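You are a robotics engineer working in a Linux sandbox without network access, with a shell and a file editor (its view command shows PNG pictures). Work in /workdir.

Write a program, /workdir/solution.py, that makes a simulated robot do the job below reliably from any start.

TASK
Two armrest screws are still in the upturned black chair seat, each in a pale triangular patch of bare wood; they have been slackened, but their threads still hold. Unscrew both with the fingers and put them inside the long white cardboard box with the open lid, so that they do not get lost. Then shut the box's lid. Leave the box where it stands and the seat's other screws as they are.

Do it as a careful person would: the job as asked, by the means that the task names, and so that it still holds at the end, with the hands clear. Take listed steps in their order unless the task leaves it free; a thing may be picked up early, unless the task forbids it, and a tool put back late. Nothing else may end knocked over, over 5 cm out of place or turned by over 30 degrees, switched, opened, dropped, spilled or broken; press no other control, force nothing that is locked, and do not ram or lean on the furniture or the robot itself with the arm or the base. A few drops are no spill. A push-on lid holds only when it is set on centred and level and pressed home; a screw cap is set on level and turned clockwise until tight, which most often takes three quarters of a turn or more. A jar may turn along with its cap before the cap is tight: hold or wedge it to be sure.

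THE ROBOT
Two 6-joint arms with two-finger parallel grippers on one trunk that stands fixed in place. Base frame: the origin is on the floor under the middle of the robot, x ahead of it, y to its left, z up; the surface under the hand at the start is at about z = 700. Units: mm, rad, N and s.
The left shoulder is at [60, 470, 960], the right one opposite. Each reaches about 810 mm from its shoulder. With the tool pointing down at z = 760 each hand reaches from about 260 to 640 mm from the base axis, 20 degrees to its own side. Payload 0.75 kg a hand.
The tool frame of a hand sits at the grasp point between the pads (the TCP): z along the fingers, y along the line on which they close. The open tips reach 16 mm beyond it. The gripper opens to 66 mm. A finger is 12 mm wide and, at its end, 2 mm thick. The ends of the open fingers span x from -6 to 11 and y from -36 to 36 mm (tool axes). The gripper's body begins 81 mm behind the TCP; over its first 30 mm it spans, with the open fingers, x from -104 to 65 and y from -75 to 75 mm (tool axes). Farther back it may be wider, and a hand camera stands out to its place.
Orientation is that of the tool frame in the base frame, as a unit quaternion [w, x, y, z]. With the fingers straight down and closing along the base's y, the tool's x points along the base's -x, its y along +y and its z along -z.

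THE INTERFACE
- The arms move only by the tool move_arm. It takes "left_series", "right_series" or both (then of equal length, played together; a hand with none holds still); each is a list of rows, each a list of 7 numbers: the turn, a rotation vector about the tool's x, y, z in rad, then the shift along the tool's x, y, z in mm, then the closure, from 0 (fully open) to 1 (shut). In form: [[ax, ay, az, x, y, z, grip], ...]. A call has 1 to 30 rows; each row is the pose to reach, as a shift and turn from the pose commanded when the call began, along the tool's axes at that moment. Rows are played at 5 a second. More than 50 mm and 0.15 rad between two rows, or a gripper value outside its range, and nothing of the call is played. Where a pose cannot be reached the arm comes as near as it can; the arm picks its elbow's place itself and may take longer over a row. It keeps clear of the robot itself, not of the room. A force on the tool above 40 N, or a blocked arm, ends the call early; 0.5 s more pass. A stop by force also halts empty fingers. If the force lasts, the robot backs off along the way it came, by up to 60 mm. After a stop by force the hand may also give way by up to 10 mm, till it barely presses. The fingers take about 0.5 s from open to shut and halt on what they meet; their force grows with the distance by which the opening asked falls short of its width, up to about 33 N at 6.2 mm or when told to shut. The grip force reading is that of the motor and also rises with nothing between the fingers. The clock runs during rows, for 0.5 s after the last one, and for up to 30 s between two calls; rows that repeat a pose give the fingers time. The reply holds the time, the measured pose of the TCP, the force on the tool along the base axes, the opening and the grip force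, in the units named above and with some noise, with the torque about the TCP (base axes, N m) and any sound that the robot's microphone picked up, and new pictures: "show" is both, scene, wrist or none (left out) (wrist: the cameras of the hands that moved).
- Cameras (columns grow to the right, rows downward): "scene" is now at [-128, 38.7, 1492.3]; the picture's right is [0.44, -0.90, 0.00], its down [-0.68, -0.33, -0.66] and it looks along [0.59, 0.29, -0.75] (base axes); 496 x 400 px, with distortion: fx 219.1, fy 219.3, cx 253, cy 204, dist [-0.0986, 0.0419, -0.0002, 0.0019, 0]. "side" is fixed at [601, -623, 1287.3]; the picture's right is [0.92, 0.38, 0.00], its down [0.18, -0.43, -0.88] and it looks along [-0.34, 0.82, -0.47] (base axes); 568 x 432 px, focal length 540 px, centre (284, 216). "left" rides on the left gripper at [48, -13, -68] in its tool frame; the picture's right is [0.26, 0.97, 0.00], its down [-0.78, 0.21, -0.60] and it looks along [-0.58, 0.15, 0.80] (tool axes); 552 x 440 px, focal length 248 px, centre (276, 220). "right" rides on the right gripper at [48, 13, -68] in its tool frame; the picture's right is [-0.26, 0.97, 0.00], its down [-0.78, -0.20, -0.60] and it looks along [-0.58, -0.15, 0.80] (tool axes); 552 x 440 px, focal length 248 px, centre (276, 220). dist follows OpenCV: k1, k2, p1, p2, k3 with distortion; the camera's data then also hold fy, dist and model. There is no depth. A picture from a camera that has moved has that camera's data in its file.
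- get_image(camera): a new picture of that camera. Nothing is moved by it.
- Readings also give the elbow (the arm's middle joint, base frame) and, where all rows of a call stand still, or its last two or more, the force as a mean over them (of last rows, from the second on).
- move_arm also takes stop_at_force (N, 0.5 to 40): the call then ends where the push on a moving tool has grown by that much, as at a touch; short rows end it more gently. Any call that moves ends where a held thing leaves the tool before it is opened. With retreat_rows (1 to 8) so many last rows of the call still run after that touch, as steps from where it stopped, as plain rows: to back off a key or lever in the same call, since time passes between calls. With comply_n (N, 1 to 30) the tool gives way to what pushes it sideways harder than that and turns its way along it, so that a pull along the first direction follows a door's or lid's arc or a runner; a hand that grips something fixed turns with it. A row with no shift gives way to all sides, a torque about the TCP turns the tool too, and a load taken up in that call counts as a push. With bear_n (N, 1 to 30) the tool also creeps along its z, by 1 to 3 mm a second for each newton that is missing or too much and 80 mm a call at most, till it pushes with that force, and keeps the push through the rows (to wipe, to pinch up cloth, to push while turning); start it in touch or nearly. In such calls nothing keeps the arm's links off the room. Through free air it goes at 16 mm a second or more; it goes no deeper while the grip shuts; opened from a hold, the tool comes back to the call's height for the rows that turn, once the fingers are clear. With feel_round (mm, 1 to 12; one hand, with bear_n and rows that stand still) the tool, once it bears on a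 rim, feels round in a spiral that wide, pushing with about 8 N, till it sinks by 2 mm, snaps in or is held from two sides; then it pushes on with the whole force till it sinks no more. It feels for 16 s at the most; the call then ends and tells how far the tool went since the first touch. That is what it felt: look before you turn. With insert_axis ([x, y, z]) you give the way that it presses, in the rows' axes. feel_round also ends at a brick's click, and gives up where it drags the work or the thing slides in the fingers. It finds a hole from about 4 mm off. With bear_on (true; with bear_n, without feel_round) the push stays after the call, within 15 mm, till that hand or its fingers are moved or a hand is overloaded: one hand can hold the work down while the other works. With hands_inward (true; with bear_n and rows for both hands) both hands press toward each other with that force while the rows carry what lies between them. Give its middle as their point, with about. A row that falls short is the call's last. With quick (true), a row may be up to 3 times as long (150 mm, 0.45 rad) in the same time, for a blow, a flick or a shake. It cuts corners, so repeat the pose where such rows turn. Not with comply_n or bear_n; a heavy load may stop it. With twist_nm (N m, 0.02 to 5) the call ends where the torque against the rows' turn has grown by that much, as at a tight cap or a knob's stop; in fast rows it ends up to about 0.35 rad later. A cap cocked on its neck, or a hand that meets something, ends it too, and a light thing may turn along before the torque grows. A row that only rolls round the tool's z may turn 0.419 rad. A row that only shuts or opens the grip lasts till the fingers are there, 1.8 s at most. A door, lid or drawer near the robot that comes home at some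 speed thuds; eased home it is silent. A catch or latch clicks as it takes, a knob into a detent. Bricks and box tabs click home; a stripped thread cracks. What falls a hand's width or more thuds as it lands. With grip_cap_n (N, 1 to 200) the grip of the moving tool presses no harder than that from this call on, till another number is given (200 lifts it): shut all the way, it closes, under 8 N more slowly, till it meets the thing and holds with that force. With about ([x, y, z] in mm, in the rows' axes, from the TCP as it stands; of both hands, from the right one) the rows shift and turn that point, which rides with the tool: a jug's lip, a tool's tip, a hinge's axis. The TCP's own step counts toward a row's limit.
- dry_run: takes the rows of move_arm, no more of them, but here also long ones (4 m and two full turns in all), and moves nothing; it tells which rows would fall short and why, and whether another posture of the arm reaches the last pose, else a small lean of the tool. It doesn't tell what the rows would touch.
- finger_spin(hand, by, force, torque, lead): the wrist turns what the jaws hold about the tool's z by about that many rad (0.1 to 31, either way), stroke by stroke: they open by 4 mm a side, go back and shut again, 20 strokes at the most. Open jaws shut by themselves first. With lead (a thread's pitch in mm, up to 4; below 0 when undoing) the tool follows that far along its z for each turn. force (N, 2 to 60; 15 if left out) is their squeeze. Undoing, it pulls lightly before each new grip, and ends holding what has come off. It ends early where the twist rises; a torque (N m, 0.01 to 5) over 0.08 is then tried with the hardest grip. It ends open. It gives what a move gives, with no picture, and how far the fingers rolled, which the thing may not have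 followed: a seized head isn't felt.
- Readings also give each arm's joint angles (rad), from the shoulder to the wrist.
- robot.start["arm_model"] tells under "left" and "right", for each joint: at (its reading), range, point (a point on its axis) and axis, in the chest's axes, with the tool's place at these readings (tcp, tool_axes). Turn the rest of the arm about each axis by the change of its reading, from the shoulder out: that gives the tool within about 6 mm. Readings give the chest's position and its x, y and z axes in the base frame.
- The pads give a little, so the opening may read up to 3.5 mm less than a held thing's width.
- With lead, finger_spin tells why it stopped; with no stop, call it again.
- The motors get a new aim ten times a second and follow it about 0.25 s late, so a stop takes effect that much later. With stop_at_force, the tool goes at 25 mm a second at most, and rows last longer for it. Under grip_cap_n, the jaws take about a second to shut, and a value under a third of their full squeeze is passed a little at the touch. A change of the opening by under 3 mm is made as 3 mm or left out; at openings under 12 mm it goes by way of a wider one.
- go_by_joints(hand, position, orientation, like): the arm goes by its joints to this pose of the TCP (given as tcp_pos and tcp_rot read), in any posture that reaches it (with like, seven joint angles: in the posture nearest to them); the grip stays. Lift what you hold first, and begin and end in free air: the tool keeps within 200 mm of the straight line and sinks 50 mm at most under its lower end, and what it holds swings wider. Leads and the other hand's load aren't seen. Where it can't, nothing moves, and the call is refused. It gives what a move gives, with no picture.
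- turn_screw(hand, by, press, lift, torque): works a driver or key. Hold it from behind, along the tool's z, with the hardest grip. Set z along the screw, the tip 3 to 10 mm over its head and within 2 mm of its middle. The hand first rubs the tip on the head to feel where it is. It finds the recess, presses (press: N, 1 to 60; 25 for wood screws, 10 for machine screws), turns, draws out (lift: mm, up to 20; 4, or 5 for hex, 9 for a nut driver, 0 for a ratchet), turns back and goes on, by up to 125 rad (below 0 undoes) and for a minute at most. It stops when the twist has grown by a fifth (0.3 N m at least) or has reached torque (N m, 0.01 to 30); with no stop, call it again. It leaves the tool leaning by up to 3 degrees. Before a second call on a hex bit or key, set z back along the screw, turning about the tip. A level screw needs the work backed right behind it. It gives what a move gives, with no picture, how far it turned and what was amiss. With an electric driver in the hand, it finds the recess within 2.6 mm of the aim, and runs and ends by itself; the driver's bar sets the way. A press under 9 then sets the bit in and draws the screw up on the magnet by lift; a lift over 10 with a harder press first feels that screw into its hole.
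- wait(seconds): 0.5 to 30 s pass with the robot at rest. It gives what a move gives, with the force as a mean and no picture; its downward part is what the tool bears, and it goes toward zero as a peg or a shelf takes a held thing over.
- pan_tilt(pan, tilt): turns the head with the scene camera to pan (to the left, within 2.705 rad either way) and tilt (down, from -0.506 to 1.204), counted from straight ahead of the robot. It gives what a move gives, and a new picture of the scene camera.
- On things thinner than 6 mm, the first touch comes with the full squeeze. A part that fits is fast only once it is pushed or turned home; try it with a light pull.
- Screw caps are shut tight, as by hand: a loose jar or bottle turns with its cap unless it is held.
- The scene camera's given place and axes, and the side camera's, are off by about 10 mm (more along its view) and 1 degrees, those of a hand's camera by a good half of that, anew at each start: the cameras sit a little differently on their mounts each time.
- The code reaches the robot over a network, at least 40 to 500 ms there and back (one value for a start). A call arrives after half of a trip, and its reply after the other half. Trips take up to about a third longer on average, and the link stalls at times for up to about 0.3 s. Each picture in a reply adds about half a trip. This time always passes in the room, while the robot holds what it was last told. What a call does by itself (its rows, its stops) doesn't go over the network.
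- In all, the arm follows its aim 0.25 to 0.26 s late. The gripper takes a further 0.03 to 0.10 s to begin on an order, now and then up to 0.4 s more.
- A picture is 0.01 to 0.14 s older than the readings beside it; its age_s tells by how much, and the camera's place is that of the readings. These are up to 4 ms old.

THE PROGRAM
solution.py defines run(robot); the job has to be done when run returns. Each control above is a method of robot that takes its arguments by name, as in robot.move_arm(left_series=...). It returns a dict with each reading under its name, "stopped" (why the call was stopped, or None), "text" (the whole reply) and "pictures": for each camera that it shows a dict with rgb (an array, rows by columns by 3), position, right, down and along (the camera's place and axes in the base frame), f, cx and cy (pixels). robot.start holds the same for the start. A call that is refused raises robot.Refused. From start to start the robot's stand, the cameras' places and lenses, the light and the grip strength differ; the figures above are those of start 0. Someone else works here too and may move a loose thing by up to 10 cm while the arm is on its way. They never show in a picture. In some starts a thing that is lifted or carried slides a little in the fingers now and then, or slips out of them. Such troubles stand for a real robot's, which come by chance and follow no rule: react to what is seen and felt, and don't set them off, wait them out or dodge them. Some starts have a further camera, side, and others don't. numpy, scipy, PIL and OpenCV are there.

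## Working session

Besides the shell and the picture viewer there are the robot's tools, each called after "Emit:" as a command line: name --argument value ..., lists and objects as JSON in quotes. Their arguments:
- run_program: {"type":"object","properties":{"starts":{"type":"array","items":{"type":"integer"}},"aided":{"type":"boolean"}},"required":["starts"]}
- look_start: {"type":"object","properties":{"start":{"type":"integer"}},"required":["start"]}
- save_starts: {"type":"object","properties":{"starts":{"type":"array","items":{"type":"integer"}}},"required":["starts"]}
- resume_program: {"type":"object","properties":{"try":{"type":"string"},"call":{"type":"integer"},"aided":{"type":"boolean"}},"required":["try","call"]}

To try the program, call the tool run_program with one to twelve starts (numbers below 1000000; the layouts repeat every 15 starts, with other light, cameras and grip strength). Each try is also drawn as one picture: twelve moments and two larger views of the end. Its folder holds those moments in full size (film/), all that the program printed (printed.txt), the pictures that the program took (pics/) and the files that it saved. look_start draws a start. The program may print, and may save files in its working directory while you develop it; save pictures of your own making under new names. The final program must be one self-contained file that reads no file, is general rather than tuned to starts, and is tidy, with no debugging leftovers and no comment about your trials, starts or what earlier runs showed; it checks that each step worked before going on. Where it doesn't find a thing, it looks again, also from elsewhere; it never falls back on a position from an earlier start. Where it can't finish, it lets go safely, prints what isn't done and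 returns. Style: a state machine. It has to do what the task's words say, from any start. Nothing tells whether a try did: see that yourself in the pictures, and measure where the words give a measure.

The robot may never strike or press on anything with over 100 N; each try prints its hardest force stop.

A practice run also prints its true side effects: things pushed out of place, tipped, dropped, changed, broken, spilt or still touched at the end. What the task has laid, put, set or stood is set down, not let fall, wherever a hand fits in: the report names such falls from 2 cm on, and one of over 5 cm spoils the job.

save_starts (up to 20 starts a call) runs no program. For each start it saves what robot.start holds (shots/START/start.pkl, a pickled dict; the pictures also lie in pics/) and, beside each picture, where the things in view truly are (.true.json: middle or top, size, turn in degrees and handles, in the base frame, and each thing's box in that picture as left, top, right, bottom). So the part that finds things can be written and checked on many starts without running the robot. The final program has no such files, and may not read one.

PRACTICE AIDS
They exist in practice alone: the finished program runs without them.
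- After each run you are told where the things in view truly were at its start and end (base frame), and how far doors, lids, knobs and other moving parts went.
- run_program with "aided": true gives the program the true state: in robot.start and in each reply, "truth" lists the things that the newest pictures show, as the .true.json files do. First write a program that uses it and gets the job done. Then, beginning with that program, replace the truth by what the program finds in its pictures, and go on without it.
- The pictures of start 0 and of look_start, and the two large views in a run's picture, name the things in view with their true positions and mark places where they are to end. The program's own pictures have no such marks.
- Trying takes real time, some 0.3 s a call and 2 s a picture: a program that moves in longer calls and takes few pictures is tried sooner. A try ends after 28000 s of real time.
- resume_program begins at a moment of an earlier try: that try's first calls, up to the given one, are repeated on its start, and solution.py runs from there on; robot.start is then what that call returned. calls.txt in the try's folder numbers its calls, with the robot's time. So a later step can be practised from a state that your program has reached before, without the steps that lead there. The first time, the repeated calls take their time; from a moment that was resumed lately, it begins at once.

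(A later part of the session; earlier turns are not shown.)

```bash
cd /workdir && cat src/40_box*
```

```text
# ---------------------------------------------------------------- seeing the box

class Box:
    """The box by the middle of its rim, its heading and its lid's angle.
    In its own axes x runs along it and y toward the hinge."""
    LENGTH, WIDTH, HEIGHT, LID, FLOOR = 250.0, 115.0, 84.0, 118.0, 4.0
    SHUT, OPEN = 0.0, np.radians(150)  # the two angles at which the lid rests

    def __init__(self, values):
        self.values = np.array(values, float)
        self.middle, self.heading, self.angle = self.values[:3], self.values[3], self.values[4]
        self.axes = turn(UP * self.heading)
        self.floor = self.middle[2] - self.HEIGHT + self.FLOOR

    def with_lid(self, angle):
        return Box(np.r_[self.values[:4], angle])

    def place(self, local):
        return self.middle + np.asarray(local, float) @ self.axes.T

    def local(self, points):
        return (points - self.middle) @ self.axes

    def on_lid(self, along, radius, angle):
        return self.place([along, self.WIDTH / 2 - radius * np.cos(angle), radius * np.sin(angle)])

    def faces(self):
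        """Corners of the rim, the foot and the lid."""
        rim = self.place(np.array([[1, 1, 0], [1, -1, 0], [-1, -1, 0], [-1, 1, 0]]) * [self.LENGTH, self.WIDTH, 0] / 2)
        lid = [self.on_lid(end * self.LENGTH / 2, radius, self.angle)
               for end, radius in ((1, 0), (1, self.LID), (-1, self.LID), (-1, 0))]
        return rim, rim - UP * self.HEIGHT, np.array(lid)

    def top(self):
        return self.faces()[2][:, 2].max()

    def holds(self, points, margin=0.0):
        return np.all(abs(self.local(points)[..., :2]) < np.array([self.LENGTH, self.WIDTH]) / 2 - margin, axis=-1)


def box_mask(camera, box, shrink=1):
    """The box as the camera would see it: 2 on its opening and its lid, 1 on its outer walls."""
    rim, foot, lid = (np.clip(camera.project(face) / shrink - 0.5, -3000, 3000) for face in box.faces())
    mask = np.zeros(camera.clear[::shrink, ::shrink].shape, np.uint8)
    for corners, value in ((np.vstack([rim, foot]), 1), (rim, 2), (lid, 2)):
        cv2.fillConvexPoly(mask, cv2.convexHull((corners * 8).astype(np.int32)), value, shift=3)
    return mask


def whiteness(camera, region):
    """From 0 (wood and darker things) to 1 (the white of the card), within a region of the picture."""
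    blue = gaussian_filter(camera.rgb[..., 2].astype(np.float32), 0.8)
    white = np.sort(blue[region])[-min(300, region.sum())]
    return np.clip((blue / max(white, 60) - 0.45) / 0.15, 0, 1) * region


def match_box(camera, near, reach, headings, angles):
    """The box whose faces best cover a white thing within reach of a point, and how well (0 to 1)."""
    shrink = 2
    rows, cols = np.indices(camera.clear.shape) + 0.5
    level = camera.on_level(np.stack([cols, rows], -1), near[2])
    region = (np.linalg.norm(level - near, axis=-1) < reach) & (camera.clear > 0)
    if not region.any():
        return None, 0.0
    white, seen, level = (a[::shrink, ::shrink] for a in (whiteness(camera, region), camera.clear > 0, level))
    _, labels, stats, _ = cv2.connectedComponentsWithStats((white > 0.5).astype(np.uint8))
    best = (0.0, None)
    for label in 1 + np.argsort(-stats[1:, cv2.CC_STAT_AREA])[:3]:
        if stats[label, cv2.CC_STAT_AREA] < 150:
            continue
        middle = np.median(level[labels == label], axis=0)
        mine = white * (np.linalg.norm(level - middle, axis=-1) < 1.1 * Box.LENGTH)

        def overlap(values):
            mask = box_mask(camera, Box(values), shrink)
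            face = (mask == 2) & seen
            return mine[face].sum() / (face.sum() + mine[mask == 0].sum() + 1)

        def centred(values):
            face = (box_mask(camera, Box(values), shrink) == 2) & seen
            return values + np.r_[middle - np.median(level[face], axis=0), 0, 0] if face.any() else values

        starts = [centred(np.r_[middle, heading, angle]) for heading in headings for angle in angles]
        for values in sorted(starts, key=overlap)[-6:]:
            best = max(best, climb(overlap, values, np.array([24, 24, 0, 0.15, 0])), key=lambda result: result[0])
    return (Box(best[1]), best[0]) if best[0] > 0 else (None, 0.0)


def climb(score, values, steps):
    """Pattern search for the highest score."""
    best = score(values)
    for share in (1, 1 / 2, 1 / 4, 1 / 8, 1 / 16):
        moves = [sign * share * move for move in np.diag(steps)[steps > 0] for sign in (1, -1)]
        for _ in range(8):
            value, move = max(((score(values + move), move) for move in moves), key=lambda trial: trial[0])
            if value <= best:
                break
            best, values = value, values + move
    return best, values


def box_edges(box):
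    """Points along the edges of the rim and the lid, and the way each edge runs."""
    rim, _, lid = box.faces()
    ends = [(face[k], face[(k + 1) % 4]) for face in (rim, lid) for k in range(4)]
    shares = np.linspace(0.04, 0.96, 20)[:, None]
    return (np.concatenate([a + shares * (b - a) for a, b in ends]),
            np.concatenate([np.tile(unit(b - a), (len(shares), 1)) for a, b in ends]))


def fit_box(camera, box):
    """Fits the outline of the box's white faces to the picture's edges. Since the box stands level, this also
    tells how the camera leans. Returns the box and that lean, or None if the outline does not agree."""
    blue = gaussian_filter(camera.rgb[..., 2].astype(np.float32), 0.6)
    x = np.r_[box.values, 0, 0]
    expected = np.r_[x[:2], TABLE + Box.HEIGHT, x[3:]]
    spread = np.array([80, 80, 3, 0.2, 0.003, 0.03, 0.03])
    for reach in (20, 14, 8, 4, 2.5):
        view = camera.leaned([x[5], x[6], 0])
        pixels, normals = edge_normals(view, *box_edges(Box(x[:5])))
        shape = (box_mask(view, Box(x[:5])) == 2).astype(np.float32)
        inward = sample(shape, pixels + 2.5 * normals) - sample(shape, pixels - 2.5 * normals)
        outline = np.flatnonzero((abs(inward) > 0.7) & view.sees(pixels, 5))
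        if len(outline) < 20:
            return None
        edges, strength = snap_to_edge(blue, pixels[outline], (normals * np.sign(inward)[:, None])[outline], reach)
        good = (strength > 12) & view.sees(edges)
        used, edges = outline[good], edges[good]

        def misfit(x):
            points, ways = box_edges(Box(x[:5]))
            pixels, normals = edge_normals(camera.leaned([x[5], x[6], 0]), points[used], ways[used])
            return np.r_[((edges - pixels) * normals).sum(1) / 1.5, (x - expected) / spread]

        fit = least_squares(misfit, x, loss="soft_l1", x_scale=spread / 10)
        x = fit.x
    agreeing = abs(fit.fun[:-7]) < 1.2
    slopes = fit.jac[np.r_[agreeing, [True] * 7]]
    doubt = np.sqrt(np.diag(np.linalg.inv(slopes.T @ slopes)))
    if agreeing.sum() < 0.85 * len(outline) or doubt[:2].max() > 6 or abs(x[2] - expected[2]) > 12 \
            or np.hypot(*x[5:]) > 0.13:
        return None
    return Box(x[:5]).with_lid(box.angle), np.r_[x[5:], 0]


def see_box(camera, known, angles):
    """The box in a hand camera's picture, where it was last seen or else nearby, and the camera's lean."""
    def guesses():
        yield from (known.with_lid(angle) for angle in angles)
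        for angle in angles:
            yield match_box(camera, known.middle, 400, known.heading + np.array([-0.25, 0, 0.25]), [angle])[0]

    for guess in filter(None, guesses()):
        fit = fit_box(camera, guess)
        if fit and box_overlap(camera.leaned(fit[1]), fit[0]) > 0.8:
            return fit
    return None


def box_overlap(camera, box):
    """How well the box covers the white in its neighbourhood, from 0 to 1."""
    mask = box_mask(camera, box)
    region = (cv2.dilate(mask, np.ones((61, 61), np.uint8)) > 0) & (camera.clear > 0)
    white, face = whiteness(camera, region), (mask == 2) & region
    return white[face].sum() / (face.sum() + white[mask == 0].sum() + 1)


def spot_in_box(camera, box, known):
    """A small dark thing on the box's floor other than the known ones (all in the box's axes), or None."""
    plan = Plan(np.r_[box.middle[:2], box.floor + 8], Box.LENGTH / 2 + 15, 0.8)
    grey = plan.lay(camera, camera.grey(0.5)) + 10
    backgrounds = []  # closing along lines keeps the creases of the card and fills in what is small
    for angle in box.heading + np.arange(12) * np.pi / 12:
        end = np.round(21 * np.array([np.cos(angle), np.sin(angle)])).astype(int)
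        line = cv2.line(np.zeros((43, 43), np.uint8), 21 - end, 21 + end, 1)
        backgrounds.append(cv2.morphologyEx(grey, cv2.MORPH_CLOSE, line))
    darker = 1 - grey / np.min(backgrounds, axis=0)
    through_rim = camera.on_level(camera.project(plan.grid), box.middle[2])
    corner = np.all(abs(box.local(plan.grid)[..., :2]) > np.array([Box.LENGTH, Box.WIDTH]) / 2 - 20, axis=-1)
    searched = box.holds(plan.grid, -3) & box.holds(through_rim, 1) & ~corner & (plan.lay(camera, camera.clear) > 0)
    for place in known:
        searched &= plan.distance(box.place(place)) > 13
    crisp = np.clip(2.5 * cv2.morphologyEx(darker, cv2.MORPH_GRADIENT, plan.disc(4)), 0, 1)  # unlike a shadow
    strength = plan.blur(np.clip(darker - 0.1, 0, 0.4) * crisp * searched, 4)
    say('spot strength', round(strength.max(), 3))
    if strength.max() < 0.036:
        return None
    near = plan.distance(plan.strongest(strength)) < 20
    return box.local(np.average(plan.grid[near], axis=0, weights=strength[near]))
```

```bash
cd /workdir && cat src/90_job*
```

```text
# ---------------------------------------------------------------- the job

SCREWS = 2
SEAT = TABLE + 55     # about where the top of a seat lies, until it is measured
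GRIP_ABOVE = 5.0      # the TCP over the top of a gripped head
PAD_ASIDE = 2.0       # the middle of a fingertip from the TCP, along the tool's x
CLEAR_OF_HOLE = 7.0   # a screw that has risen this far is out of its thread
GRIP_FORCE = 25.0
WORK_OPENING = 26.0
WOUND = 2.65          # the wrist's travel to either side
PARKED = np.array([250.0, -350.0, 1070.0])
WORK_AREA = np.array([450.0, 120.0, 0.0])


class Job:
    """A state machine: each state does one step, checks it and returns the state that comes next."""

    def __init__(self, robot):
        self.robot = robot
        self.hand, self.other = Hand(robot, "left"), Hand(robot, "right")
        self.home = self.hand.position
        self.visits = Counter()
        self.box, self.calibrated = None, False
        self.patches, self.patch, self.seat = [], None, SEAT
        self.head, self.free_pull, self.gripped_at = None, None, None
        self.earlier, self.seat_lean, self.fallen = [], None, None
        self.hang = None      # how far the screw in the fingers reaches beyond the TCP, if there is one
        self.missing = False  # a screw has left the fingers and has not been seen since
        self.placed, self.lost, self.lid_shut = [], 0, False

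    @property
    def carrying(self):
        return self.hang is not None

    @property
    def screws_left(self):
        return SCREWS - len(self.placed) - self.lost

    def run(self):
        limits = {self.make_room: 3, self.survey: 6, self.calibrate: 4, self.find_patch: 16, self.measure_screw: 12,
                  self.grip_screw: 14, self.carry: 10, self.shut_lid: 4, self.check_lid: 6, self.recover: 12}
        state = self.make_room
        while state:
            self.visits[state] += 1
            if self.visits[state] > limits.get(state, 40):
                print(f"Giving up at the step '{state.__name__}'.")
                state = self.give_up
            try:
                say('STATE', state.__name__)
                state = state()
            except (Trouble, self.robot.Refused) as trouble:
                print(f"{state.__name__}: {trouble}")
                say('TROUBLE', trouble)
                state = None if state in (self.give_up, self.withdraw) else self.recover
        if len(self.placed) < SCREWS:
            print(f"Not done: {SCREWS - len(self.placed)} of the {SCREWS} armrest screws not seen in the box.")
        if not self.lid_shut:
            print("Not done: the lid is not shut.")

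    def next_step(self):
        if self.box is None:
            return self.survey
        if not self.calibrated:
            return self.calibrate
        if self.carrying:
            return self.carry
        if self.missing:
            return self.check_box
        return self.find_patch if self.screws_left else self.check_lid

    def safe_height(self):
        return max(self.box.top(), self.seat + 20) + 55 if self.box else TABLE + 260

    def travel(self, position, axes):
        self.hand.travel(position, axes, self.safe_height())

    # -- getting an overview

    def make_room(self):
        self.other.go(PARKED, DOWN)
        return self.survey

    def survey(self):
        """The head camera finds the box and the bare patches of the seat."""
        if self.calibrated or self.visits[self.survey] > 1:
            self.travel(self.home + [0, 90 * (self.visits[self.survey] % 2), 0], DOWN)
        angles = [Box.OPEN, Box.SHUT] if self.visits[self.shut_lid] else [Box.OPEN]
        for view in (self.robot.start["head pan, tilt"], (0.3, 0.95), (-0.3, 0.9), (0.9, 0.9)):
            camera = Camera(self.robot.pan_tilt(pan=view[0], tilt=view[1])["pictures"]["scene"])
            box, overlap = match_box(camera, WORK_AREA + UP * (TABLE + Box.HEIGHT), 560,
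                                     np.arange(-12, 12) * np.pi / 12, angles)
            patches = find_patches(camera, Plan(WORK_AREA + UP * self.seat, 460, 2.5))
            patches.sort(key=lambda patch: (patch.strength < 0.21, np.linalg.norm(patch.place - self.hand.shoulder)))
            say('survey', box and box.values, overlap, patches[:5])
            if overlap > 0.7 and (patches or self.carrying or self.missing or not self.screws_left):
                self.box, self.patches = box, [patch.place for patch in patches[:6]]
                return self.next_step()
        return self.survey

    def near_end(self):
        """Which way along the box lies the end that faces the robot."""
        return -np.sign(self.box.axes[0, 0]) or 1.0

    def over_box(self):
        """Tool axes for work in the box: fingers down, closing across it, the camera toward its near end."""
        camera_side = self.near_end() * self.box.axes[:, 0]
        return np.stack([camera_side, np.cross(-UP, camera_side), -UP], -1)

    def go_to_viewpoint(self, along, across, height):
        self.travel(self.box.place([self.near_end() * along, across, height]), self.over_box())

    def sight_box(self, angles, height):
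        """Looks at the box anew, from other places if need be. Returns the picture that showed it, or None."""
        for along, across, higher in ((78, 45, 0), (78, 70, 50), (60, 110, 100), (20, 110, 60)):
            self.go_to_viewpoint(along, across, height + higher)
            camera = self.hand.look()
            seen = see_box(camera, self.box, angles)
            say('box', seen and (seen[0].values[:3], np.degrees(seen[0].values[3:]), np.degrees(self.hand.lean + seen[1])))
            keep('box', camera)
            if seen:
                self.box, self.hand.lean = seen[0], self.hand.lean + seen[1]
                return camera.leaned(seen[1])
        return None

    def view_box(self):
        camera = self.sight_box([Box.OPEN], 125)
        if camera is None:
            self.box = None
            raise Trouble("the box is not where it was")
        return camera

    def calibrate(self):
        """Finds how the hand camera sits, from the fingers' outlines before the white of the box."""
        self.hand.open_to(40)
        for along, across, height in ((70, 45, 150), (60, 25, 130), (60, 70, 130)):
            self.go_to_viewpoint(along, across, height)
            camera = self.hand.look()
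            mount = fit_mount([(camera.picture, self.hand.width)], *self.hand.mount)
            say('mount', mount and mount[0])
            if mount:
                self.hand.mount, self.calibrated = mount, True
                self.view_box()
                return self.next_step()
        return self.survey

    # -- taking a screw out

    def find_patch(self):
        """Hovers over the next likely place and looks for a large bare patch near it."""
        if not self.patches:
            return self.survey
        place = np.r_[self.patches.pop(0)[:2], self.seat]
        self.hand.open_to(40)
        for shift in ([0, 0, 150], [-40, 40, 230]):
            self.travel(place + shift, DOWN)
            camera = self.hand.look()
            keep('patch', camera)
            seen = [patch.place for patch in find_patches(camera, Plan(place, 170, 1.2))
                    if patch.area > 150 and patch.strength > 0.22]
            seen.sort(key=lambda other: np.linalg.norm(other - place))
            say('patches', seen)
            if seen:
                self.patch, self.earlier = seen[0], [camera]
                untried = [old for old in self.patches if min(np.linalg.norm((old - new)[:2]) for new in seen) > 50]
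                self.patches = seen[1:] + untried
                return self.measure_screw
        return self.find_patch

    def sight_cross(self, near, reach):
        camera = self.hand.look()
        pixel, _, contrast = find_cross(camera, near, reach)
        say('cross', camera.on_level(pixel, near[2]), contrast)
        return (camera, pixel) if contrast > 0.17 and camera.sees(pixel) else None

    def measure_screw(self):
        """Looks at the patch from three sides while winding the wrist back for the first stroke."""
        hand, head = self.hand, self.patch + UP * 16
        hand.open_to(WORK_OPENING + 8)
        hand.go(head + UP * 60, DOWN, step=15)
        hand.settle(3, 1)
        step, sightings = (hand.wrist + WOUND) / 2, []
        for k in range(3):
            if k:
                hand.roll(step)
            sightings.append(self.sight_cross(head, 18))
        sightings = [sighting for sighting in sightings if sighting]
        if len(sightings) < 2:
            return self.pass_patch
        head, _, misfit = locate(sightings, head)
        level = patch_level([camera for camera, _ in sightings], head)
        say('head', head, misfit, level)
        if misfit > 4 or not 8 < head[2] - level < SCREW_LENGTH + 4:
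            return self.pass_patch
        self.missing = False
        hand.open_to(WORK_OPENING)
        hand.go(head + UP * 24, step=10)
        hand.settle(2, 2)
        sighting = self.sight_cross(head, 10)
        if sighting is None:
            return self.find_again
        self.head, lean, misfit = locate(sightings + [sighting], head)
        say('misfit', misfit)
        if misfit > 6:
            return self.find_again
        hand.lean = self.seat_lean = hand.lean + lean
        self.seat = level
        self.earlier = [camera.leaned(lean) for camera in self.earlier[:1] + [camera for camera, _ in sightings]]
        say('head', self.head, np.degrees(hand.lean))
        hand.move(hand.aim + UP * 14, step=3, rest=3)
        self.free_pull = -hand.reading("force")[2]
        say('free pull', self.free_pull)
        return self.grip_screw

    def pass_patch(self):
        """No screw stands up from this patch."""
        if self.missing:
            return self.write_off
        self.patches.append(self.patch)
        return self.find_patch

    def find_again(self):
        self.patches.insert(0, self.patch)
        return self.find_patch

    def grip_screw(self):
        """Comes down round the head by sight, and shuts the fingers on it."""
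        hand = self.hand
        height = max(GRIP_ABOVE, self.seat + TIP + 3 - self.head[2])
        spin = turn(hand.lean) @ hand.aim_axes[:, 0]
        upright = turn(UP * np.arctan2(-spin[1], -spin[0])) @ DOWN
        for above, within in ((22, 3.0), (height, 1.1)):
            for _ in range(4):
                hand.go(self.head + UP * above, upright, step=5)
                hand.settle(within * 0.9)
                sighting = self.sight_cross(self.head, 9)
                if sighting is None:
                    return self.find_again
                self.head = sighting[0].on_level(sighting[1], self.head[2])
                miss = np.linalg.norm((self.head - hand.position)[:2])
                if miss < within:
                    break
        if miss > 2.5:
            return self.grip_screw
        hand.open_to(0, rows=5, grip_cap_n=GRIP_FORCE)
        say('gripped', hand.width, miss)
        if not 8 < hand.width < 15:
            raise Trouble("the fingers missed the head")
        self.gripped_at = hand.position
        return self.turn_screw

    def pull(self, rise):
        """Pulls lightly on the head. True once the hand is that far above its grip, False if the thread holds.
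        Soft joints draw a rising hand toward the shoulder, so the aim leads outward and steers back to the grip."""
        hand = self.hand
        outward = unit((hand.position - hand.shoulder) * [1, 1, 0])
        while hand.position[2] - self.gripped_at[2] < rise:
            raised = hand.aim[2] - self.gripped_at[2]
            if raised > rise + 18 or -hand.reading("force")[2] > self.free_pull + 6:
                return False
            lead = 2 * outward if raised < 6 else 0
            back = np.clip(self.gripped_at - hand.position, -1.5, 1.5) * [1, 1, 0]
            higher = 2 if hand.aim[2] - hand.position[2] > 4 else 4
            hand.move(hand.aim + lead + back + UP * higher, step=2.5, rest=3)
            say('pull', raised, hand.position[2] - self.gripped_at[2], hand.reading('force'))
        return True

    def turn_screw(self):
        """One anticlockwise stroke, as long as the wrist allows, with light pulls that ease the last thread out."""
        hand = self.hand
        for angle, rise in ((0.12, CLEAR_OF_HOLE / 2), (0.4, CLEAR_OF_HOLE)):
            hand.roll(-angle, rate=angle / 3.5)
            self.pull(rise)
        hand.roll(hand.wrist - WOUND)
        if not hand.holds():
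            raise Trouble("the head slid out of the fingers")
        return self.try_screw

    def try_screw(self):
        """Lifts the screw out if the thread has let go. If not, the fingers take a new grip."""
        hand = self.hand
        if self.pull(CLEAR_OF_HOLE):
            self.hang = GRIP_ABOVE + SCREW_LENGTH
            hand.move(hand.aim + UP * 28, step=5)
            hand.wind_for(self.box.middle, self.over_box())
            return self.carry
        hand.move(hand.position, step=4)
        hand.settle(1.5, 1)
        hand.open_to(WORK_OPENING)
        hand.move(hand.aim + UP * 22, step=8)
        hand.roll(hand.wrist + WOUND)
        self.head = self.head + UP
        return self.grip_screw

    # -- putting it into the box

    def check_grip(self):
        if not self.hand.holds():
            raise Trouble("the screw has slipped out")

    def carry(self):
        self.check_grip()
        self.view_box()
        self.check_grip()
        return self.set_down

    def place_in_box(self):
        """A pose with the screw's foot just over the floor, the hand clear of the card and of the other screw."""
        hand, box, options = self.hand, self.box, []
        lowest = self.hang + 4 + Box.FLOOR - Box.HEIGHT
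        for along, across in itertools.product(range(-10, 101, 10), range(-16, 13, 4)):
            place = box.place([self.near_end() * along, across, lowest])
            apart = min([np.linalg.norm((place - box.place(other))[:2]) for other in self.placed] + [26])
            for higher in (0, 4, 8, 16, 24):
                position = place + UP * higher
                axes = hand.axes_for(position, self.over_box())
                room = clearance(box, position, turn(hand.lean) @ axes, 20)
                if room > 4 and hand.stretch(position, axes) < Hand.FULL_STRETCH:
                    cost = 0.05 * higher ** 2 + 0.3 * higher + 0.02 * abs(along - 60) - min(room, 16) - apart
                    options.append((cost, position, axes, room))
        if not options:
            raise Trouble("no place in the box can be reached")
        say('spot', [(o[0], box.local(o[1]), o[3:]) for o in [min(options, key=lambda option: option[0])]])
        return min(options, key=lambda option: option[0])[1:3]

    def set_down(self):
        hand = self.hand
        position, axes = self.place_in_box()
        above = np.r_[position[:2], self.box.middle[2] + 45]
        hand.move(np.r_[position[:2], above[2] + 30], axes, step=15, rest=0)
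        hand.move(above, step=10)
        hand.settle(3, 2)
        self.check_grip()
        hand.move(position + UP * 15, step=10)
        hand.settle(3, 1)
        hand.move(position, step=4)
        hand.settle(2.5, 2)
        self.check_grip()
        hand.open_to(20)
        self.hang, self.missing = None, True
        hand.move(above, step=12)
        return self.check_box

    def views_into_box(self):
        yield self.view_box()
        for along, across in ((85, -5), (20, 15)):
            self.go_to_viewpoint(along, across, 110)
            camera = self.hand.look()
            keep('box2', camera)
            self.box, lean = see_box(camera, self.box, [Box.OPEN]) or (self.box, np.zeros(3))
            yield camera.leaned(lean)

    def check_box(self):
        """The screw counts as put away once it is seen on the box's floor."""
        self.hand.open_to(FULL_OPEN)
        for camera in self.views_into_box():
            spot = spot_in_box(camera, self.box, self.placed)
            say('spot in box', spot)
            if spot is not None:
                self.placed.append(spot)
                self.missing = False
                return self.find_patch if self.screws_left else self.shut_lid
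        return self.search_seat

    # -- a screw that has slipped out of the fingers

    def sight_fallen(self, near, reach):
        plan = Plan(np.r_[near[:2], self.seat], max(reach, 60), 1.0)
        searched = plan.distance(near) < reach
        for patch in self.patches:
            searched &= plan.distance(patch) > 24
        camera = self.hand.look()
        keep("fallen", [(dict(picture=c.picture, position=c.position, axes=c.axes), c.clear) for c in self.earlier + [camera]], (plan.middle, plan.half), self.box.values, searched, self.head)
        self.fallen = find_fallen(self.earlier, camera, plan, self.box, self.head, searched)
        say('fallen', self.fallen and (self.fallen.head, round(np.degrees(self.fallen.heading))))
        return self.fallen

    def search_seat(self):
        """Compares the seat with its earlier pictures. If nothing shows, the screw may stand in its hole again."""
        self.hand.lean = self.seat_lean
        self.hand.open_to(40)
        toward_box = (self.box.middle - self.head) * [1, 1, 0]
        for share, aside, height in ((0, 0, 140), (0, 0, 55), (0.25, 40, 140), (-0.2, 20, 140), (0.4, 0, 140)):
            self.travel(self.head + share * toward_box + [aside, 0, height], DOWN)
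            if self.sight_fallen(self.head, 220) and self.visits[self.pick_up] < 8:
                return self.pick_up
        self.travel(self.head + UP * 100, DOWN)
        return self.measure_screw

    def write_off(self):
        print("A screw has slipped out of the fingers and could not be taken up again.")
        self.missing, self.lost = False, self.lost + 1
        return self.next_step()

    def grip_for_fallen(self):
        """A pose with the fingertips round the fallen screw's head, as square to it as the open lid leaves room for."""
        head, heading = self.fallen.head, wrap(self.fallen.heading, np.pi)
        tips = np.r_[head[:2], max(head[2] - 8, self.seat)]
        for askew, pitch, flip in itertools.product((0, 0.4, -0.4, 0.8, -0.8), (0, 0.3, -0.3), (0, np.pi)):
            axes = turn(UP * (heading + askew + flip)) @ DOWN @ turn([0, pitch, 0])
            position = tips - axes @ [PAD_ASIDE, 0, TIP]
            if clearance_behind(self.box, position, axes, WORK_OPENING) > 6:
                return position, axes
        return None, None

    def pick_up(self):
        """Takes the screw off the cloth by its head, after a second look from close by."""
        hand = self.hand
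        position, first_axes = self.grip_for_fallen()
        if position is None:
            return self.write_off
        self.travel(position - 45 * first_axes[:, 2], first_axes)
        hand.settle(2, 2)
        if not self.sight_fallen(self.fallen.head, 32):
            return self.search_seat
        position, axes = self.grip_for_fallen()
        if position is None or axes[:, 0] @ first_axes[:, 0] < 0.8:
            return self.pick_up
        hand.open_to(WORK_OPENING)
        for above in (26, 3, -1):
            hand.go(position - above * axes[:, 2], axes, step=6)
            hand.settle(1.5, 2)
        hand.open_to(0, rows=5, grip_cap_n=GRIP_FORCE)
        say('picked', hand.width, hand.position - position)
        if not hand.holds():
            raise Trouble("the fingers missed the fallen screw")
        self.hang, self.missing = hand.position[2] - self.seat, False
        hand.move(hand.aim - 45 * hand.aim_axes[:, 2], step=6)
        return self.carry

    # -- the lid

    def shut_lid(self):
        """The fingertips come in behind the lid and sweep it round its hinge."""
        hand, box = self.hand, self.box
        back = box.axes[:, 1]
        fingers, camera_side = -back * np.sin(0.6) - UP * np.cos(0.6), -back * np.cos(0.6) + UP * np.sin(0.6)
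        true_axes = np.stack([camera_side, np.cross(fingers, camera_side), fingers], -1)

        def pose(radius, angle):
            position = box.on_lid(self.near_end() * 15, radius, angle) - TIP * fingers
            return position, hand.axes_for(position, true_axes)

        angles = np.arange(Box.OPEN + 0.38, 0.55, -0.09)
        behind = pose(Box.LID, angles[0])[0]
        hand.open_to(40)
        self.travel(behind - 90 * fingers, true_axes)
        hand.go(behind + UP * 10, step=10)
        hand.settle(5, 3)
        hand.play([pose(max(95, Box.LID - 8 * k), angle) for k, angle in enumerate(angles)])
        hand.go(hand.aim - 60 * fingers, step=15)
        return self.check_lid

    def check_lid(self):
        """A box that is seen neither shut nor open has its lid somewhere between; at the highest it stands upright."""
        if self.sight_box([Box.SHUT, Box.OPEN], 160) is None:
            self.box = self.box.with_lid(np.pi / 2)
        self.lid_shut = self.box.angle == Box.SHUT
        return self.withdraw if self.lid_shut else self.shut_lid

    # -- the end, and when things go wrong

    def back_off(self):
        hand = self.hand
        if hand.aim[2] < self.safe_height():
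            hand.go(hand.aim - 50 * hand.aim_axes[:, 2], step=10)

    def recover(self):
        hand = self.hand
        hand.move(rest=2)
        if self.carrying and not hand.holds():
            self.hang, self.missing = None, True
        elif not self.carrying and hand.closure == 1:
            hand.open_to(WORK_OPENING)
            if not self.missing:
                self.patches.insert(0, self.patch)
        self.back_off()
        return self.next_step()

    def give_up(self):
        """A screw in the fingers is laid on the seat beside its hole."""
        hand = self.hand
        if self.carrying and hand.holds():
            self.travel(np.r_[self.head[:2] + [30, 0], self.seat + self.hang + 2], DOWN)
            hand.settle(2, 2)
        if hand.closure == 1:
            hand.open_to(WORK_OPENING)
        self.hang = None
        self.back_off()
        return self.withdraw

    def withdraw(self):
        self.travel(self.home, DOWN)
        return None


def run(robot):
    Job(robot).run()
```

```bash
cd /workdir && cat src/10_base.py src/60_hand.py src/70_room.py; cat dev/e18.py dev/mk2.sh dev/final.sh dev/lm.py dev/common.py
```

```text
"""Unscrew the two armrest screws by hand, lay them in the white box and shut its lid."""
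import copy
import itertools
from collections import Counter, namedtuple

import cv2
import numpy as np
from scipy.ndimage import gaussian_filter, map_coordinates
from scipy.optimize import least_squares
from scipy.spatial.transform import Rotation

UP = np.array([0.0, 0.0, 1.0])
DOWN = np.diag([-1.0, 1.0, -1.0])  # fingers down, closing along the base's y
TIP = 16.0                         # fingertips beyond the TCP
FULL_OPEN = 66.0
TABLE = 700.0
SCREW_LENGTH = 20.0


def turn(vector):
    return Rotation.from_rotvec(vector).as_matrix()


def turn_of(matrix):
    return Rotation.from_matrix(matrix).as_rotvec()


def angle_between(axes, others):
    return np.linalg.norm(turn_of(axes.T @ others))


def unit(vector):
    return vector / np.linalg.norm(vector, axis=-1, keepdims=True)


def wrap(angle, period=2 * np.pi):
    return (angle + period / 2) % period - period / 2


def sample(image, pixels):
    """Values of a one-channel image at pixel coordinates (pixel middles at 0.5)."""
    rows_cols = pixels.reshape(-1, 2).T[::-1] - 0.5
    return map_coordinates(image, rows_cols, order=1, mode="nearest").reshape(pixels.shape[:-1])


class Camera:
    """A picture with the place and axes (columns: right, down, along) it was taken from."""

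    def __init__(self, picture, position=None, axes=None):
        self.picture = picture
        self.rgb = np.asarray(picture["rgb"])
        self.position = np.array(picture["position"], float) if position is None else position
        self.axes = np.array([picture[k] for k in ("right", "down", "along")], float).T if axes is None else axes
        self.focal = np.array([picture["f"], picture.get("fy") or picture["f"]])
        self.centre = np.array([picture["cx"], picture["cy"]])
        self.dist = picture.get("dist")
        self.clear = np.ones(self.rgb.shape[:2], np.uint8)  # 0 where the fingers hide the room
        self.pivot = self.position                          # the point that errors of its axes turn about

    def project(self, points):
        local = (points - self.position) @ self.axes
        xy = local[..., :2] / np.maximum(local[..., 2:], 1e-3)
        if self.dist is not None:
            k1, k2, p1, p2, k3 = self.dist
            x, y = xy[..., 0], xy[..., 1]
            r2 = x * x + y * y
            radial = 1 + r2 * (k1 + r2 * (k2 + r2 * k3))
            xy = np.stack([x * radial + 2 * p1 * x * y + p2 * (r2 + 2 * x * x),
                           y * radial + 2 * p2 * x * y + p1 * (r2 + 2 * y * y)], -1)
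        return xy * self.focal + self.centre

    def rays(self, pixels):
        xy = (np.asarray(pixels, float) - self.centre) / self.focal
        if self.dist is not None:
            flat = cv2.undistortPoints(xy.reshape(-1, 1, 2), np.eye(3), np.array(self.dist, float))
            xy = flat.reshape(xy.shape)
        return unit(np.concatenate([xy, np.ones_like(xy[..., :1])], -1) @ self.axes.T)

    def on_level(self, pixels, z):
        rays = self.rays(pixels)
        return self.position + rays * ((z - self.position[2]) / np.minimum(rays[..., 2:], -1e-3))

    def sees(self, pixels, margin=2):
        size = np.array(self.rgb.shape[1::-1])
        inside = np.all((pixels > margin) & (pixels < size - margin), axis=-1)
        return inside & (sample(self.clear, pixels) > 0)

    def leaned(self, lean):
        """The same picture, with the camera turned about its pivot."""
        other, matrix = copy.copy(self), turn(lean)
        other.position, other.axes = self.pivot + matrix @ (self.position - self.pivot), matrix @ self.axes
        return other

    def grey(self, blur=0.6):
        return gaussian_filter(self.rgb.astype(np.float32).mean(2), blur)


class Plan:
    """A level square of the room, as a grid on which pictures are laid out from above."""

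    def __init__(self, middle, reach, step):
        self.middle, self.step = np.array(middle, float), step
        self.half = int(round(reach / step))
        index = np.arange(2 * self.half + 1)
        self.grid = self.point(np.stack(np.meshgrid(index, index), -1))

    def point(self, cells):
        xy = (np.asarray(cells, float) - self.half) * self.step
        return self.middle + np.concatenate([xy, np.zeros_like(xy[..., :1])], -1)

    def distance(self, point):
        return np.linalg.norm((self.grid - point)[..., :2], axis=-1)

    def strongest(self, image):
        return self.grid.reshape(-1, 3)[image.argmax()]

    def blur(self, image, width):
        return cv2.GaussianBlur(image.astype(np.float32), (0, 0), width / self.step)

    def disc(self, across):
        return cv2.getStructuringElement(cv2.MORPH_ELLIPSE, (int(across / self.step) | 1,) * 2)

    def lay(self, camera, image):
        pixels = np.clip(camera.project(self.grid), -50, 5000).astype(np.float32) - 0.5
        return cv2.remap(image, pixels[..., 0], pixels[..., 1], cv2.INTER_LINEAR)




# ---------------------------------------------------------------- moving a hand

class Trouble(Exception):
    """A step did not work out."""


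class Hand:
    """One arm. Poses are in the frame of its readings; aim is the pose last commanded."""
    WRIST = 200.0                          # from the TCP back to the wrist
    EASY_STRETCH, FULL_STRETCH = 578, 595  # from the shoulder to the wrist

    def __init__(self, robot, side):
        self.robot, self.side, self.reply = robot, side, robot.start
        self.shoulder = np.array([60.0, 470.0 if side == "left" else -470.0, 960.0])
        self.aim, self.aim_axes = self.position, self.axes
        self.closure = 0.0
        self.lean = np.zeros(3)  # turn from the tool's axes as read to its true ones
        camera = Camera(robot.start["pictures"][side])
        self.mount = (self.axes.T @ (camera.position - self.position), self.axes.T @ camera.axes)

    def reading(self, name):
        return self.reply[f"{self.side}_{name}"]

    @property
    def position(self):
        return np.array(self.reading("tcp_pos"), float)

    @property
    def axes(self):
        w, x, y, z = self.reading("tcp_rot")
        return Rotation.from_quat([x, y, z, w]).as_matrix()

    @property
    def width(self):
        return self.reading("grip_width")

    @property
    def wrist(self):
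        return self.reading("joint angles")[-1]

    def holds(self):
        return self.closure == 1 and self.width > 1.5

    def stretch(self, position, axes):
        return np.linalg.norm(position - self.WRIST * axes[..., 2] - self.shoulder, axis=-1)

    def axes_for(self, position, true_axes):
        """Axes to command so that the tool truly has these, swung outward as far as the reach asks for."""
        axes = turn(-self.lean) @ true_axes
        outward = np.cross(unit((position - self.shoulder) * [1, 1, 0]), UP)
        swings = turn(np.arange(0, 0.7, 0.01)[:, None] * outward) @ axes
        return swings[np.argmin(np.maximum(self.stretch(position, swings), self.EASY_STRETCH))]

    def send(self, rows, **options):
        """Plays rows of (turn, shift) from the aim."""
        series = [[*map(float, w), *map(float, d), self.closure] for w, d in rows]
        self.reply = self.robot.move_arm(**{f"{self.side}_series": series}, **options)
        w, d = rows[-1]
        self.aim, self.aim_axes = self.aim + self.aim_axes @ d, self.aim_axes @ turn(w)
        astray = np.linalg.norm(self.aim - self.position) > 35 or angle_between(self.aim_axes, self.axes) > 0.25
        if self.reply["stopped"] or astray or "out of reach" in self.reply["text"]:
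            self.aim, self.aim_axes = self.position, self.axes
        if self.reply["stopped"] or astray:
            raise Trouble(self.reply["stopped"] or "the hand fell short of its aim")

    def play(self, poses, **options):
        if self.stretch(*poses[-1]) > max(self.FULL_STRETCH, self.stretch(self.aim, self.aim_axes) + 10):
            raise Trouble("out of reach")
        for k in range(0, len(poses), 30):
            self.send([(turn_of(self.aim_axes.T @ axes), self.aim_axes.T @ (position - self.aim))
                       for position, axes in poses[k:k + 30]], **options)

    def move(self, position=None, axes=None, step=25.0, rest=1, **options):
        """A straight move, step mm to a row."""
        shift = np.zeros(3) if position is None else position - self.aim
        twist = np.zeros(3) if axes is None else turn_of(self.aim_axes.T @ axes)
        count = int(max(1, np.ceil(np.linalg.norm(shift) / step), np.ceil(np.linalg.norm(twist) / 0.12)))
        shares = list(np.arange(1, count + 1) / count) + [1.0] * rest
        self.play([(self.aim + t * shift, self.aim_axes @ turn(t * twist)) for t in shares], **options)

    def go(self, position, true_axes=None, **options):
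        """A straight move to a pose whose axes are meant truly; they stay as they are if none are given."""
        true_axes = turn(self.lean) @ self.aim_axes if true_axes is None else true_axes
        self.move(position, self.axes_for(position, true_axes), **options)

    def wind_for(self, position, axes):
        """Rolls the wrist ahead of a move that would otherwise turn it the wrong way round."""
        reach, closing = position - self.shoulder, axes[:, 1]
        wrist = wrap(np.arctan2(-closing[0], closing[1]) - np.arctan2(reach[1], reach[0]))
        if abs(self.wrist - wrist) > 1.3:
            self.roll(self.wrist - wrist)

    def travel(self, position, true_axes, height):
        """Up to a safe height, across, and down."""
        height = max(height, position[2])
        if np.linalg.norm((position - self.aim)[:2]) > 25 or true_axes[:, 1] @ self.aim_axes[:, 1] < 0.5:
            if self.aim[2] < height - 3:
                self.go(np.r_[self.aim[:2], height], rest=0)
            self.wind_for(position, true_axes)
            self.go(np.r_[position[:2], height], true_axes)
        self.go(position, true_axes, step=20, rest=2)

    def settle(self, within=1.0, tries=4):
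        """Overcomes the joints' friction by briefly aiming as far past the aim as the hand is short."""
        goal, goal_axes = self.aim, self.aim_axes
        for attempt in range(tries):
            short = np.clip(goal - self.position, -9, 9)
            if np.linalg.norm(short) < within:
                break
            lean = turn(np.clip(turn_of(goal_axes @ self.axes.T), -0.03, 0.03))
            lasting = 0.5 * short if attempt else 0.0
            self.play([(goal + short, lean @ goal_axes)] * 3 + [(goal + lasting, goal_axes)])
            self.aim = self.aim - lasting

    def roll(self, angle, rate=0.3):
        """Turns about the fingers' axis alone, clockwise as seen from the wrist, rate rad to a row."""
        count = int(max(1, np.ceil(abs(angle) / rate)))
        shares = list(np.arange(1, count + 1) / count) + [1.0]
        self.send([(np.array([0, 0, t * angle]), np.zeros(3)) for t in shares])

    def open_to(self, width, rows=3, **options):
        self.closure = float(np.clip(1 - width / FULL_OPEN, 0, 1))
        self.move(rest=rows - 1, **options)

    def look(self):
        """A picture from the hand at rest, placed by the readings, the camera's mount and the lean."""
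        self.move(rest=0, show="wrist")
        picture = self.reply["pictures"][self.side]
        camera = Camera(picture, self.position + self.axes @ self.mount[0], self.axes @ self.mount[1])
        camera.pivot, camera.clear = self.position, clear_of_fingers(Camera(picture, *self.mount), self.width)
        return camera.leaned(self.lean)


# ---------------------------------------------------------------- room for the hand in the box

def hand_outline(width):
    """Points on the outside of the fingers, the camera and the gripper's body, in the tool frame."""
    fingers = [[x * reach, side * (width / 2 + thickness), z]
               for z, reach, thickness in ((TIP, 8, 2), (-14, 14, 15), (-35, 18, 21), (-55, 22, 26), (-75, 25, 31))
               for x in (-1, 1) for side in (-1, 1)]
    rail = [[x, y, -81] for x in (-40, 40) for y in (-75, 75)]
    ends = [[x, y, -81] for x in (-104, 65) for y in (-30, 30)]
    return np.array(fingers + rail + ends + [[58, -13, -56]], float)


def clearance(box, position, axes, width):
    """How far the hand stays from the box's walls, its rim and its open lid."""
    x, y, z = box.local(position + hand_outline(width) @ axes.T).T
    from_walls = np.minimum(Box.LENGTH / 2 - abs(x), Box.WIDTH / 2 - abs(y))
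    from_lid = (Box.WIDTH / 2 - y) * np.sin(box.angle) - z * np.cos(box.angle)
    return np.maximum(from_walls, np.minimum(z, from_lid)).min()


def clearance_behind(box, position, axes, width):
    """How far a hand that works on the seat stays from the edge of the open lid."""
    beyond = box.local(position + hand_outline(width) @ axes.T) - box.local(box.on_lid(0, Box.LID, box.angle))
    return beyond[:, 1:].max(1).min()

class Cut(Job):
    """the first sweep of the lid ends early"""
    def shut_lid(self):
        if self.visits[self.shut_lid]==1:
            rng=np.random.default_rng(int(self.robot.start['pictures']['left']['rgb'][::50,::50].sum()))
            play=self.hand.play; n=int(rng.integers(10,21))
            def short(poses,**o): return play(poses[:n] if len(poses)>24 else poses,**o)
            self.hand.play=short
            try: return super().shut_lid()
            finally: del self.hand.play
        return super().shut_lid()
def run(robot): Cut(robot).run()
#!/bin/bash
# mk2.sh exp.py : all of src + exp (subclass of Job) + spy
cd /workdir; cat src/*.py $1 dev/spy.py > solution.py; python3 -m py_compile solution.py
#!/bin/bash
# final.sh : solution.py from src alone, debug lines stripped
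cd /workdir
cat src/*.py | grep -vE '^\s*(say|keep)\(' | python3 -c "
import sys,re
s=sys.stdin.read()
s=re.sub(r'\n{4,}','\n\n\n',s)
open('solution.py','w').write(s)"
python3 -m py_compile solution.py && (python3 -m pyflakes solution.py 2>/dev/null; grep -nE 'say\(|keep\(' solution.py; wc -l solution.py)
# lm.py run cols scale idx...  -> /tmp/m.png montage of pictures of log entries
import sys,pickle,numpy as np
from PIL import Image, ImageDraw
run,cols,scale=sys.argv[1],int(sys.argv[2]),float(sys.argv[3])
L=pickle.load(open(f'/workdir/runs/{run}/log.pkl','rb'))
ims=[]
for a in sys.argv[4:]:
    P=L[int(a)][-1]['pictures']; p=P.get('left') if a!='0' and 'left' in P else P.get('scene') or list(P.values())[0]
    m=Image.fromarray(np.asarray(p['rgb'])); m=m.resize((int(m.size[0]*scale),int(m.size[1]*scale)),Image.LANCZOS)
    ImageDraw.Draw(m).text((3,3),a,fill=(255,255,0)); ims.append(m)
w=max(i.size[0] for i in ims);h=max(i.size[1] for i in ims)
M=Image.new('RGB',(w*cols,h*((len(ims)+cols-1)//cols)))
for i,m in enumerate(ims): M.paste(m,((i%cols)*w,(i//cols)*h))
M.save('/tmp/m.png')
import glob,pickle,sys
src=''.join(open(f).read() for f in sorted(glob.glob('/workdir/src/*.py')))
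exec(compile(src,'src','exec'))
np.set_printoptions(precision=2,suppress=True,linewidth=200)
def rot(q): return Rotation.from_quat([*q[1:],q[0]]).as_matrix()
def nominal(r):
    c=Camera(r['pictures']['left']); R=rot(r['left_tcp_rot']); return R.T@(c.position-r['left_tcp_pos']),R.T@c.axes
SHIFT=lambda L:np.array([t['centre'] for t in L[0][1]['truth'] if t['name']=='long white box'][0])-[350,-80,742]
def load(run): return [e[-1] for e in pickle.load(open(f'/workdir/runs/{run}/log.pkl','rb'))]
def handcam(r,mount):
    p=r['pictures']['left']; R=rot(r['left_tcp_rot']); t=np.array(r['left_tcp_pos'])
    c=Camera(p,t+R@mount[0],R@mount[1]); c.pivot=t; c.clear=clear_of_fingers(Camera(p,*mount),r['left_grip_width']); return c
def truth(r,name): return [t for t in r['truth'] if t['name']==name]
LOG=[]
def say(*a): LOG.append(a)
def keep(*a): pass
```

```bash
cd /workdir && tail -40 runs/036_start7/out.txt | cut -c1-220
```

```text
  #101 181s move<go<travel l [323.6, 71.8, 910.6] F[-10  15  -2] w11.1 f21 q1.04  screw[(322, 67, 894, 7), (354, 22, 714, 0)]
  #102 182s move<go<travel l [323.3, 71.3, 910.7] F[-7 11  0] w11.1 f21 q1.03  screw[(321, 67, 894, 8), (354, 22, 714, 0)]
  #103 183s move<look<sight_box l [323.3, 71.3, 910.7] F[-7 10  0] w11.1 f21 q1.03  
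box (array([404.4,  30.7, 786.6]), array([  3.6, 150. ]), array([ 0.3, -2.3,  0. ]))
STATE set_down
spot [(-41.0, array([-10.,  -4., -51.]), (np.float64(17.5),))]
  #104 186s move<set_down l [392.4, 28.4, 860.9] F[-16  20  -1] w11.1 f21 q0.97  screw[(390, 24, 843, 8), (354, 22, 714, 0)]
  #105 187s move<set_down l [394.9, 25.2, 834.7] F[ 3 -4  5] w11.1 f22 q0.97  screw[(392, 21, 818, 8), (354, 22, 714, 0)]
  #106 189s settle<set_down l [393.9, 28.0, 830.2] F[-11  15   0] w11.1 f22 q0.97  screw[(391, 24, 813, 8), (354, 22, 714, 0)]
  #107 192s move<set_down l [395.2, 26.5, 753.7] F[ 2 -2  4] w11.1 f21 q0.97  screw[(392, 22, 736, 11), (354, 22, 714, 0)]
  #108 193s settle<set_down l [395.7, 27.8, 749.0] F[ 6 -6  2] w11.1 f22 q0.96  screw[(392, 23, 731, 11), (354, 22, 714, 0)]
  #109 195s move<set_down l [395.6, 28.1, 736.4] F[-4  5  6] w11.1 f22 q0.96  screw[(392, 24, 718, 11), (354, 22, 714, 0)]
  #110 197s move<open_to<set_down l [395.8, 27.7, 735.6] F[ 4 -5  3] w20.0 f0 q0.96  screw[(390, 24, 714, 0), (354, 22, 714, 0)]
  #111 199s move<set_down l [390.6, 34.3, 807.8] F[-1  3 -7] w20.0 f0 q0.97  
STATE check_box
  #112 201s move<open_to<check_box l [391.7, 32.5, 811.8] F[ 2 -1 -6] w65.9 f0 q0.97  
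  #113 202s move<go<travel l [393.1, 30.3, 886.6] F[-1  1 -8] w65.9 f0 q0.98  
  #114 204s move<go<travel l [323.8, 73.0, 896.5] F[ 12 -17  -1] w65.9 f0 q1.03  screw[(354, 22, 714, 0), (390, 24, 714, 0)]
  #115 206s move<go<travel l [323.4, 73.4, 896.4] F[ 11 -16   0] w65.9 f0 q1.03  
  #116 206s move<look<sight_box l [323.3, 73.5, 896.5] F[ 12 -16  -1] w65.9 f0 q1.03  
box (array([404.8,  29.8, 786.7]), array([  3.7, 150. ]), array([-0.3, -2.4,  0. ]))
spot strength 0.106
spot in box [ -8.4   2.6 -72. ]
STATE shut_lid
  #117 209s short<move<open_to l [322.9, 73.2, 896.6] F[  8 -11  -2] w40.0 f0 q1.03  
  #118 213s short<move<go l [372.7, 260.7, 895.4] F[12 -5 -4] w40.0 f0 q1.44  screw[(390, 24, 714, 0), (354, 22, 714, 0)]
  #119 214s short<move<go l [373.4, 261.3, 892.9] F[ 6 -2  3] w40.0 f0 q1.41  
  #120 217s short<move<go l [375.0, 213.9, 828.1] F[-9  6  4] w40.0 f0 q1.30  
  #121 222s short<shut_lid<shut_lid l [384.9, 80.7, 892.4] F[-10   9   1] w40.0 f0 q1.91  lid[(400, 67, 843, 79.9)]
  #122 223s short<move<go l [382.8, 109.1, 931.7] F[ 11 -11  -4] w40.0 f0 q1.94  lid[(400, 67, 843, 79.7)]
STATE check_lid
  #123 224s move<go<travel l [381.9, 110.3, 932.6] F[ 6 -6 -6] w40.0 f0 q1.95  
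  #124 228s move<go<travel l [322.9, 72.1, 945.8] F[-10  15  -4] w40.0 f0 q1.04  screw[(354, 22, 714, 0), (390, 24, 714, 0)]
  #125 229s move<go<travel l [322.7, 71.7, 945.8] F[-9 13 -2] w40.0 f0 q1.04  
  #126 230s move<look<sight_box l [322.7, 71.6, 945.9] F[-8 13 -2] w40.0 f0 q1.04  
box (array([401.7,  27.6, 783.7]), array([3.5, 0. ]), array([-1. , -1.5,  0. ]))
STATE withdraw
  #127 232s move<go<travel l [321.0, 70.3, 1060.6] F[-11  18 -10] w40.0 f0 q1.05  
  #128 236s move<go<travel l [444.8, 396.5, 1056.1] F[-7  1 -7] w40.0 f0 q0.20  
  #129 238s move<go<travel l [445.1, 396.6, 1056.5] F[-6  1 -6] w40.0 f0 q0.20  
```

```bash
cd /workdir && for s in 45 6 18 0 7 44; do echo == $s; grep -E "look<sight_box|^box \(|STATE (shut|check_lid|withdraw)" runs/036_start$s/out.txt | tail -8 | cut -c1-160; done; python3 dev/lm.py 036_start7 1 1.6 126
```

```text
== 45
  #134 215s move<look<sight_box l [274.0, -8.1, 974.6] F[ 0  4 -8] w39.0 f0 q1.16  
  #138 220s move<look<sight_box l [295.4, 29.6, 1029.7] F[ 12 -25   7] w39.0 f0 q1.09  
  #141 224s move<look<sight_box l [332.3, 33.8, 1008.9] F[-6  9  0] w39.0 f0 q1.02  
STATE shut_lid
STATE check_lid
  #153 249s move<look<sight_box l [276.6, -30.5, 946.5] F[-5 14 -1] w39.0 f0 q1.18  
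box (array([355.4, -77.4, 784.2]), array([0.3, 0. ]), array([-1.9,  1.3,  0. ]))
STATE withdraw
== 6
  #142 238s move<look<sight_box l [271.8, -13.3, 979.2] F[  8 -20   0] w40.2 f0 q1.12  
  #146 244s move<look<sight_box l [292.5, 25.2, 1031.1] F[  5 -15   0] w40.2 f0 q1.05  
  #149 248s move<look<sight_box l [330.0, 25.0, 1007.7] F[-10  16  -4] w40.2 f0 q0.99  screw[(292, -89, 714, 0)]
STATE shut_lid
STATE check_lid
  #161 274s move<look<sight_box l [273.0, -36.9, 950.9] F[ 3 -7  5] w40.2 f0 q1.15  
box (array([350.6, -84.4, 787.7]), array([-2.4,  0. ]), array([-1.3,  1.8,  0. ]))
STATE withdraw
== 18
  #128 211s move<look<sight_box l [275.1, -6.0, 974.2] F[-1  1 -9] w39.5 f0 q1.16  
  #132 216s move<look<sight_box l [294.5, 31.1, 1031.1] F[ 3 -6 -2] w39.5 f0 q1.09  
  #135 220s move<look<sight_box l [331.3, 34.7, 1009.3] F[ 0 -2  5] w39.5 f0 q1.02  screw[(295, -87, 714, 0)]
STATE shut_lid
STATE check_lid
  #146 244s move<look<sight_box l [275.7, -30.4, 948.3] F[-2  2  4] w39.5 f0 q1.18  
box (array([355.6, -74.1, 786.8]), array([0.8, 0. ]), array([-1. , -0.6,  0. ]))
STATE withdraw
== 0
  #131 226s move<look<sight_box l [272.2, -8.0, 974.6] F[ 11 -27   4] w39.9 f0 q1.17  screw[(269, -78, 714, 0)]
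  #135 232s move<look<sight_box l [289.5, 29.0, 1027.1] F[ 11 -23   4] w39.9 f0 q1.10  
  #138 236s move<look<sight_box l [327.1, 34.2, 1007.1] F[ 0 -1  6] w39.9 f0 q1.03  
STATE shut_lid
STATE check_lid
  #150 263s move<look<sight_box l [272.5, -30.1, 941.3] F[-10  26  -6] w39.9 f0 q1.19  
box (array([351.4, -76.2, 784. ]), array([0.2, 0. ]), array([-2.4,  1.5,  0. ]))
STATE withdraw
== 7
box (array([404.4,  30.7, 786.6]), array([  3.6, 150. ]), array([ 0.3, -2.3,  0. ]))
  #116 206s move<look<sight_box l [323.3, 73.5, 896.5] F[ 12 -16  -1] w65.9 f0 q1.03  
box (array([404.8,  29.8, 786.7]), array([  3.7, 150. ]), array([-0.3, -2.4,  0. ]))
STATE shut_lid
STATE check_lid
  #126 230s move<look<sight_box l [322.7, 71.6, 945.9] F[-8 13 -2] w40.0 f0 q1.04  
box (array([401.7,  27.6, 783.7]), array([3.5, 0. ]), array([-1. , -1.5,  0. ]))
STATE withdraw
== 44
  #133 236s move<look<sight_box l [331.3, 42.4, 981.1] F[ 12 -22   2] w40.3 f0 q0.94  
  #137 242s move<look<sight_box l [355.2, 78.1, 1032.0] F[ 14 -21   5] w40.3 f0 q0.85  
  #140 246s move<look<sight_box l [390.4, 78.1, 1010.6] F[-12  14  -4] w40.3 f0 q0.79  
STATE shut_lid
STATE check_lid
  #152 274s move<look<sight_box l [331.9, 19.7, 945.8] F[ 5 -8  6] w40.3 f0 q0.96  
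box (array([405.8, -31.3, 787. ]), array([-4.9,  0. ]), array([-3.8,  1.8,  0. ]))
STATE withdraw
```

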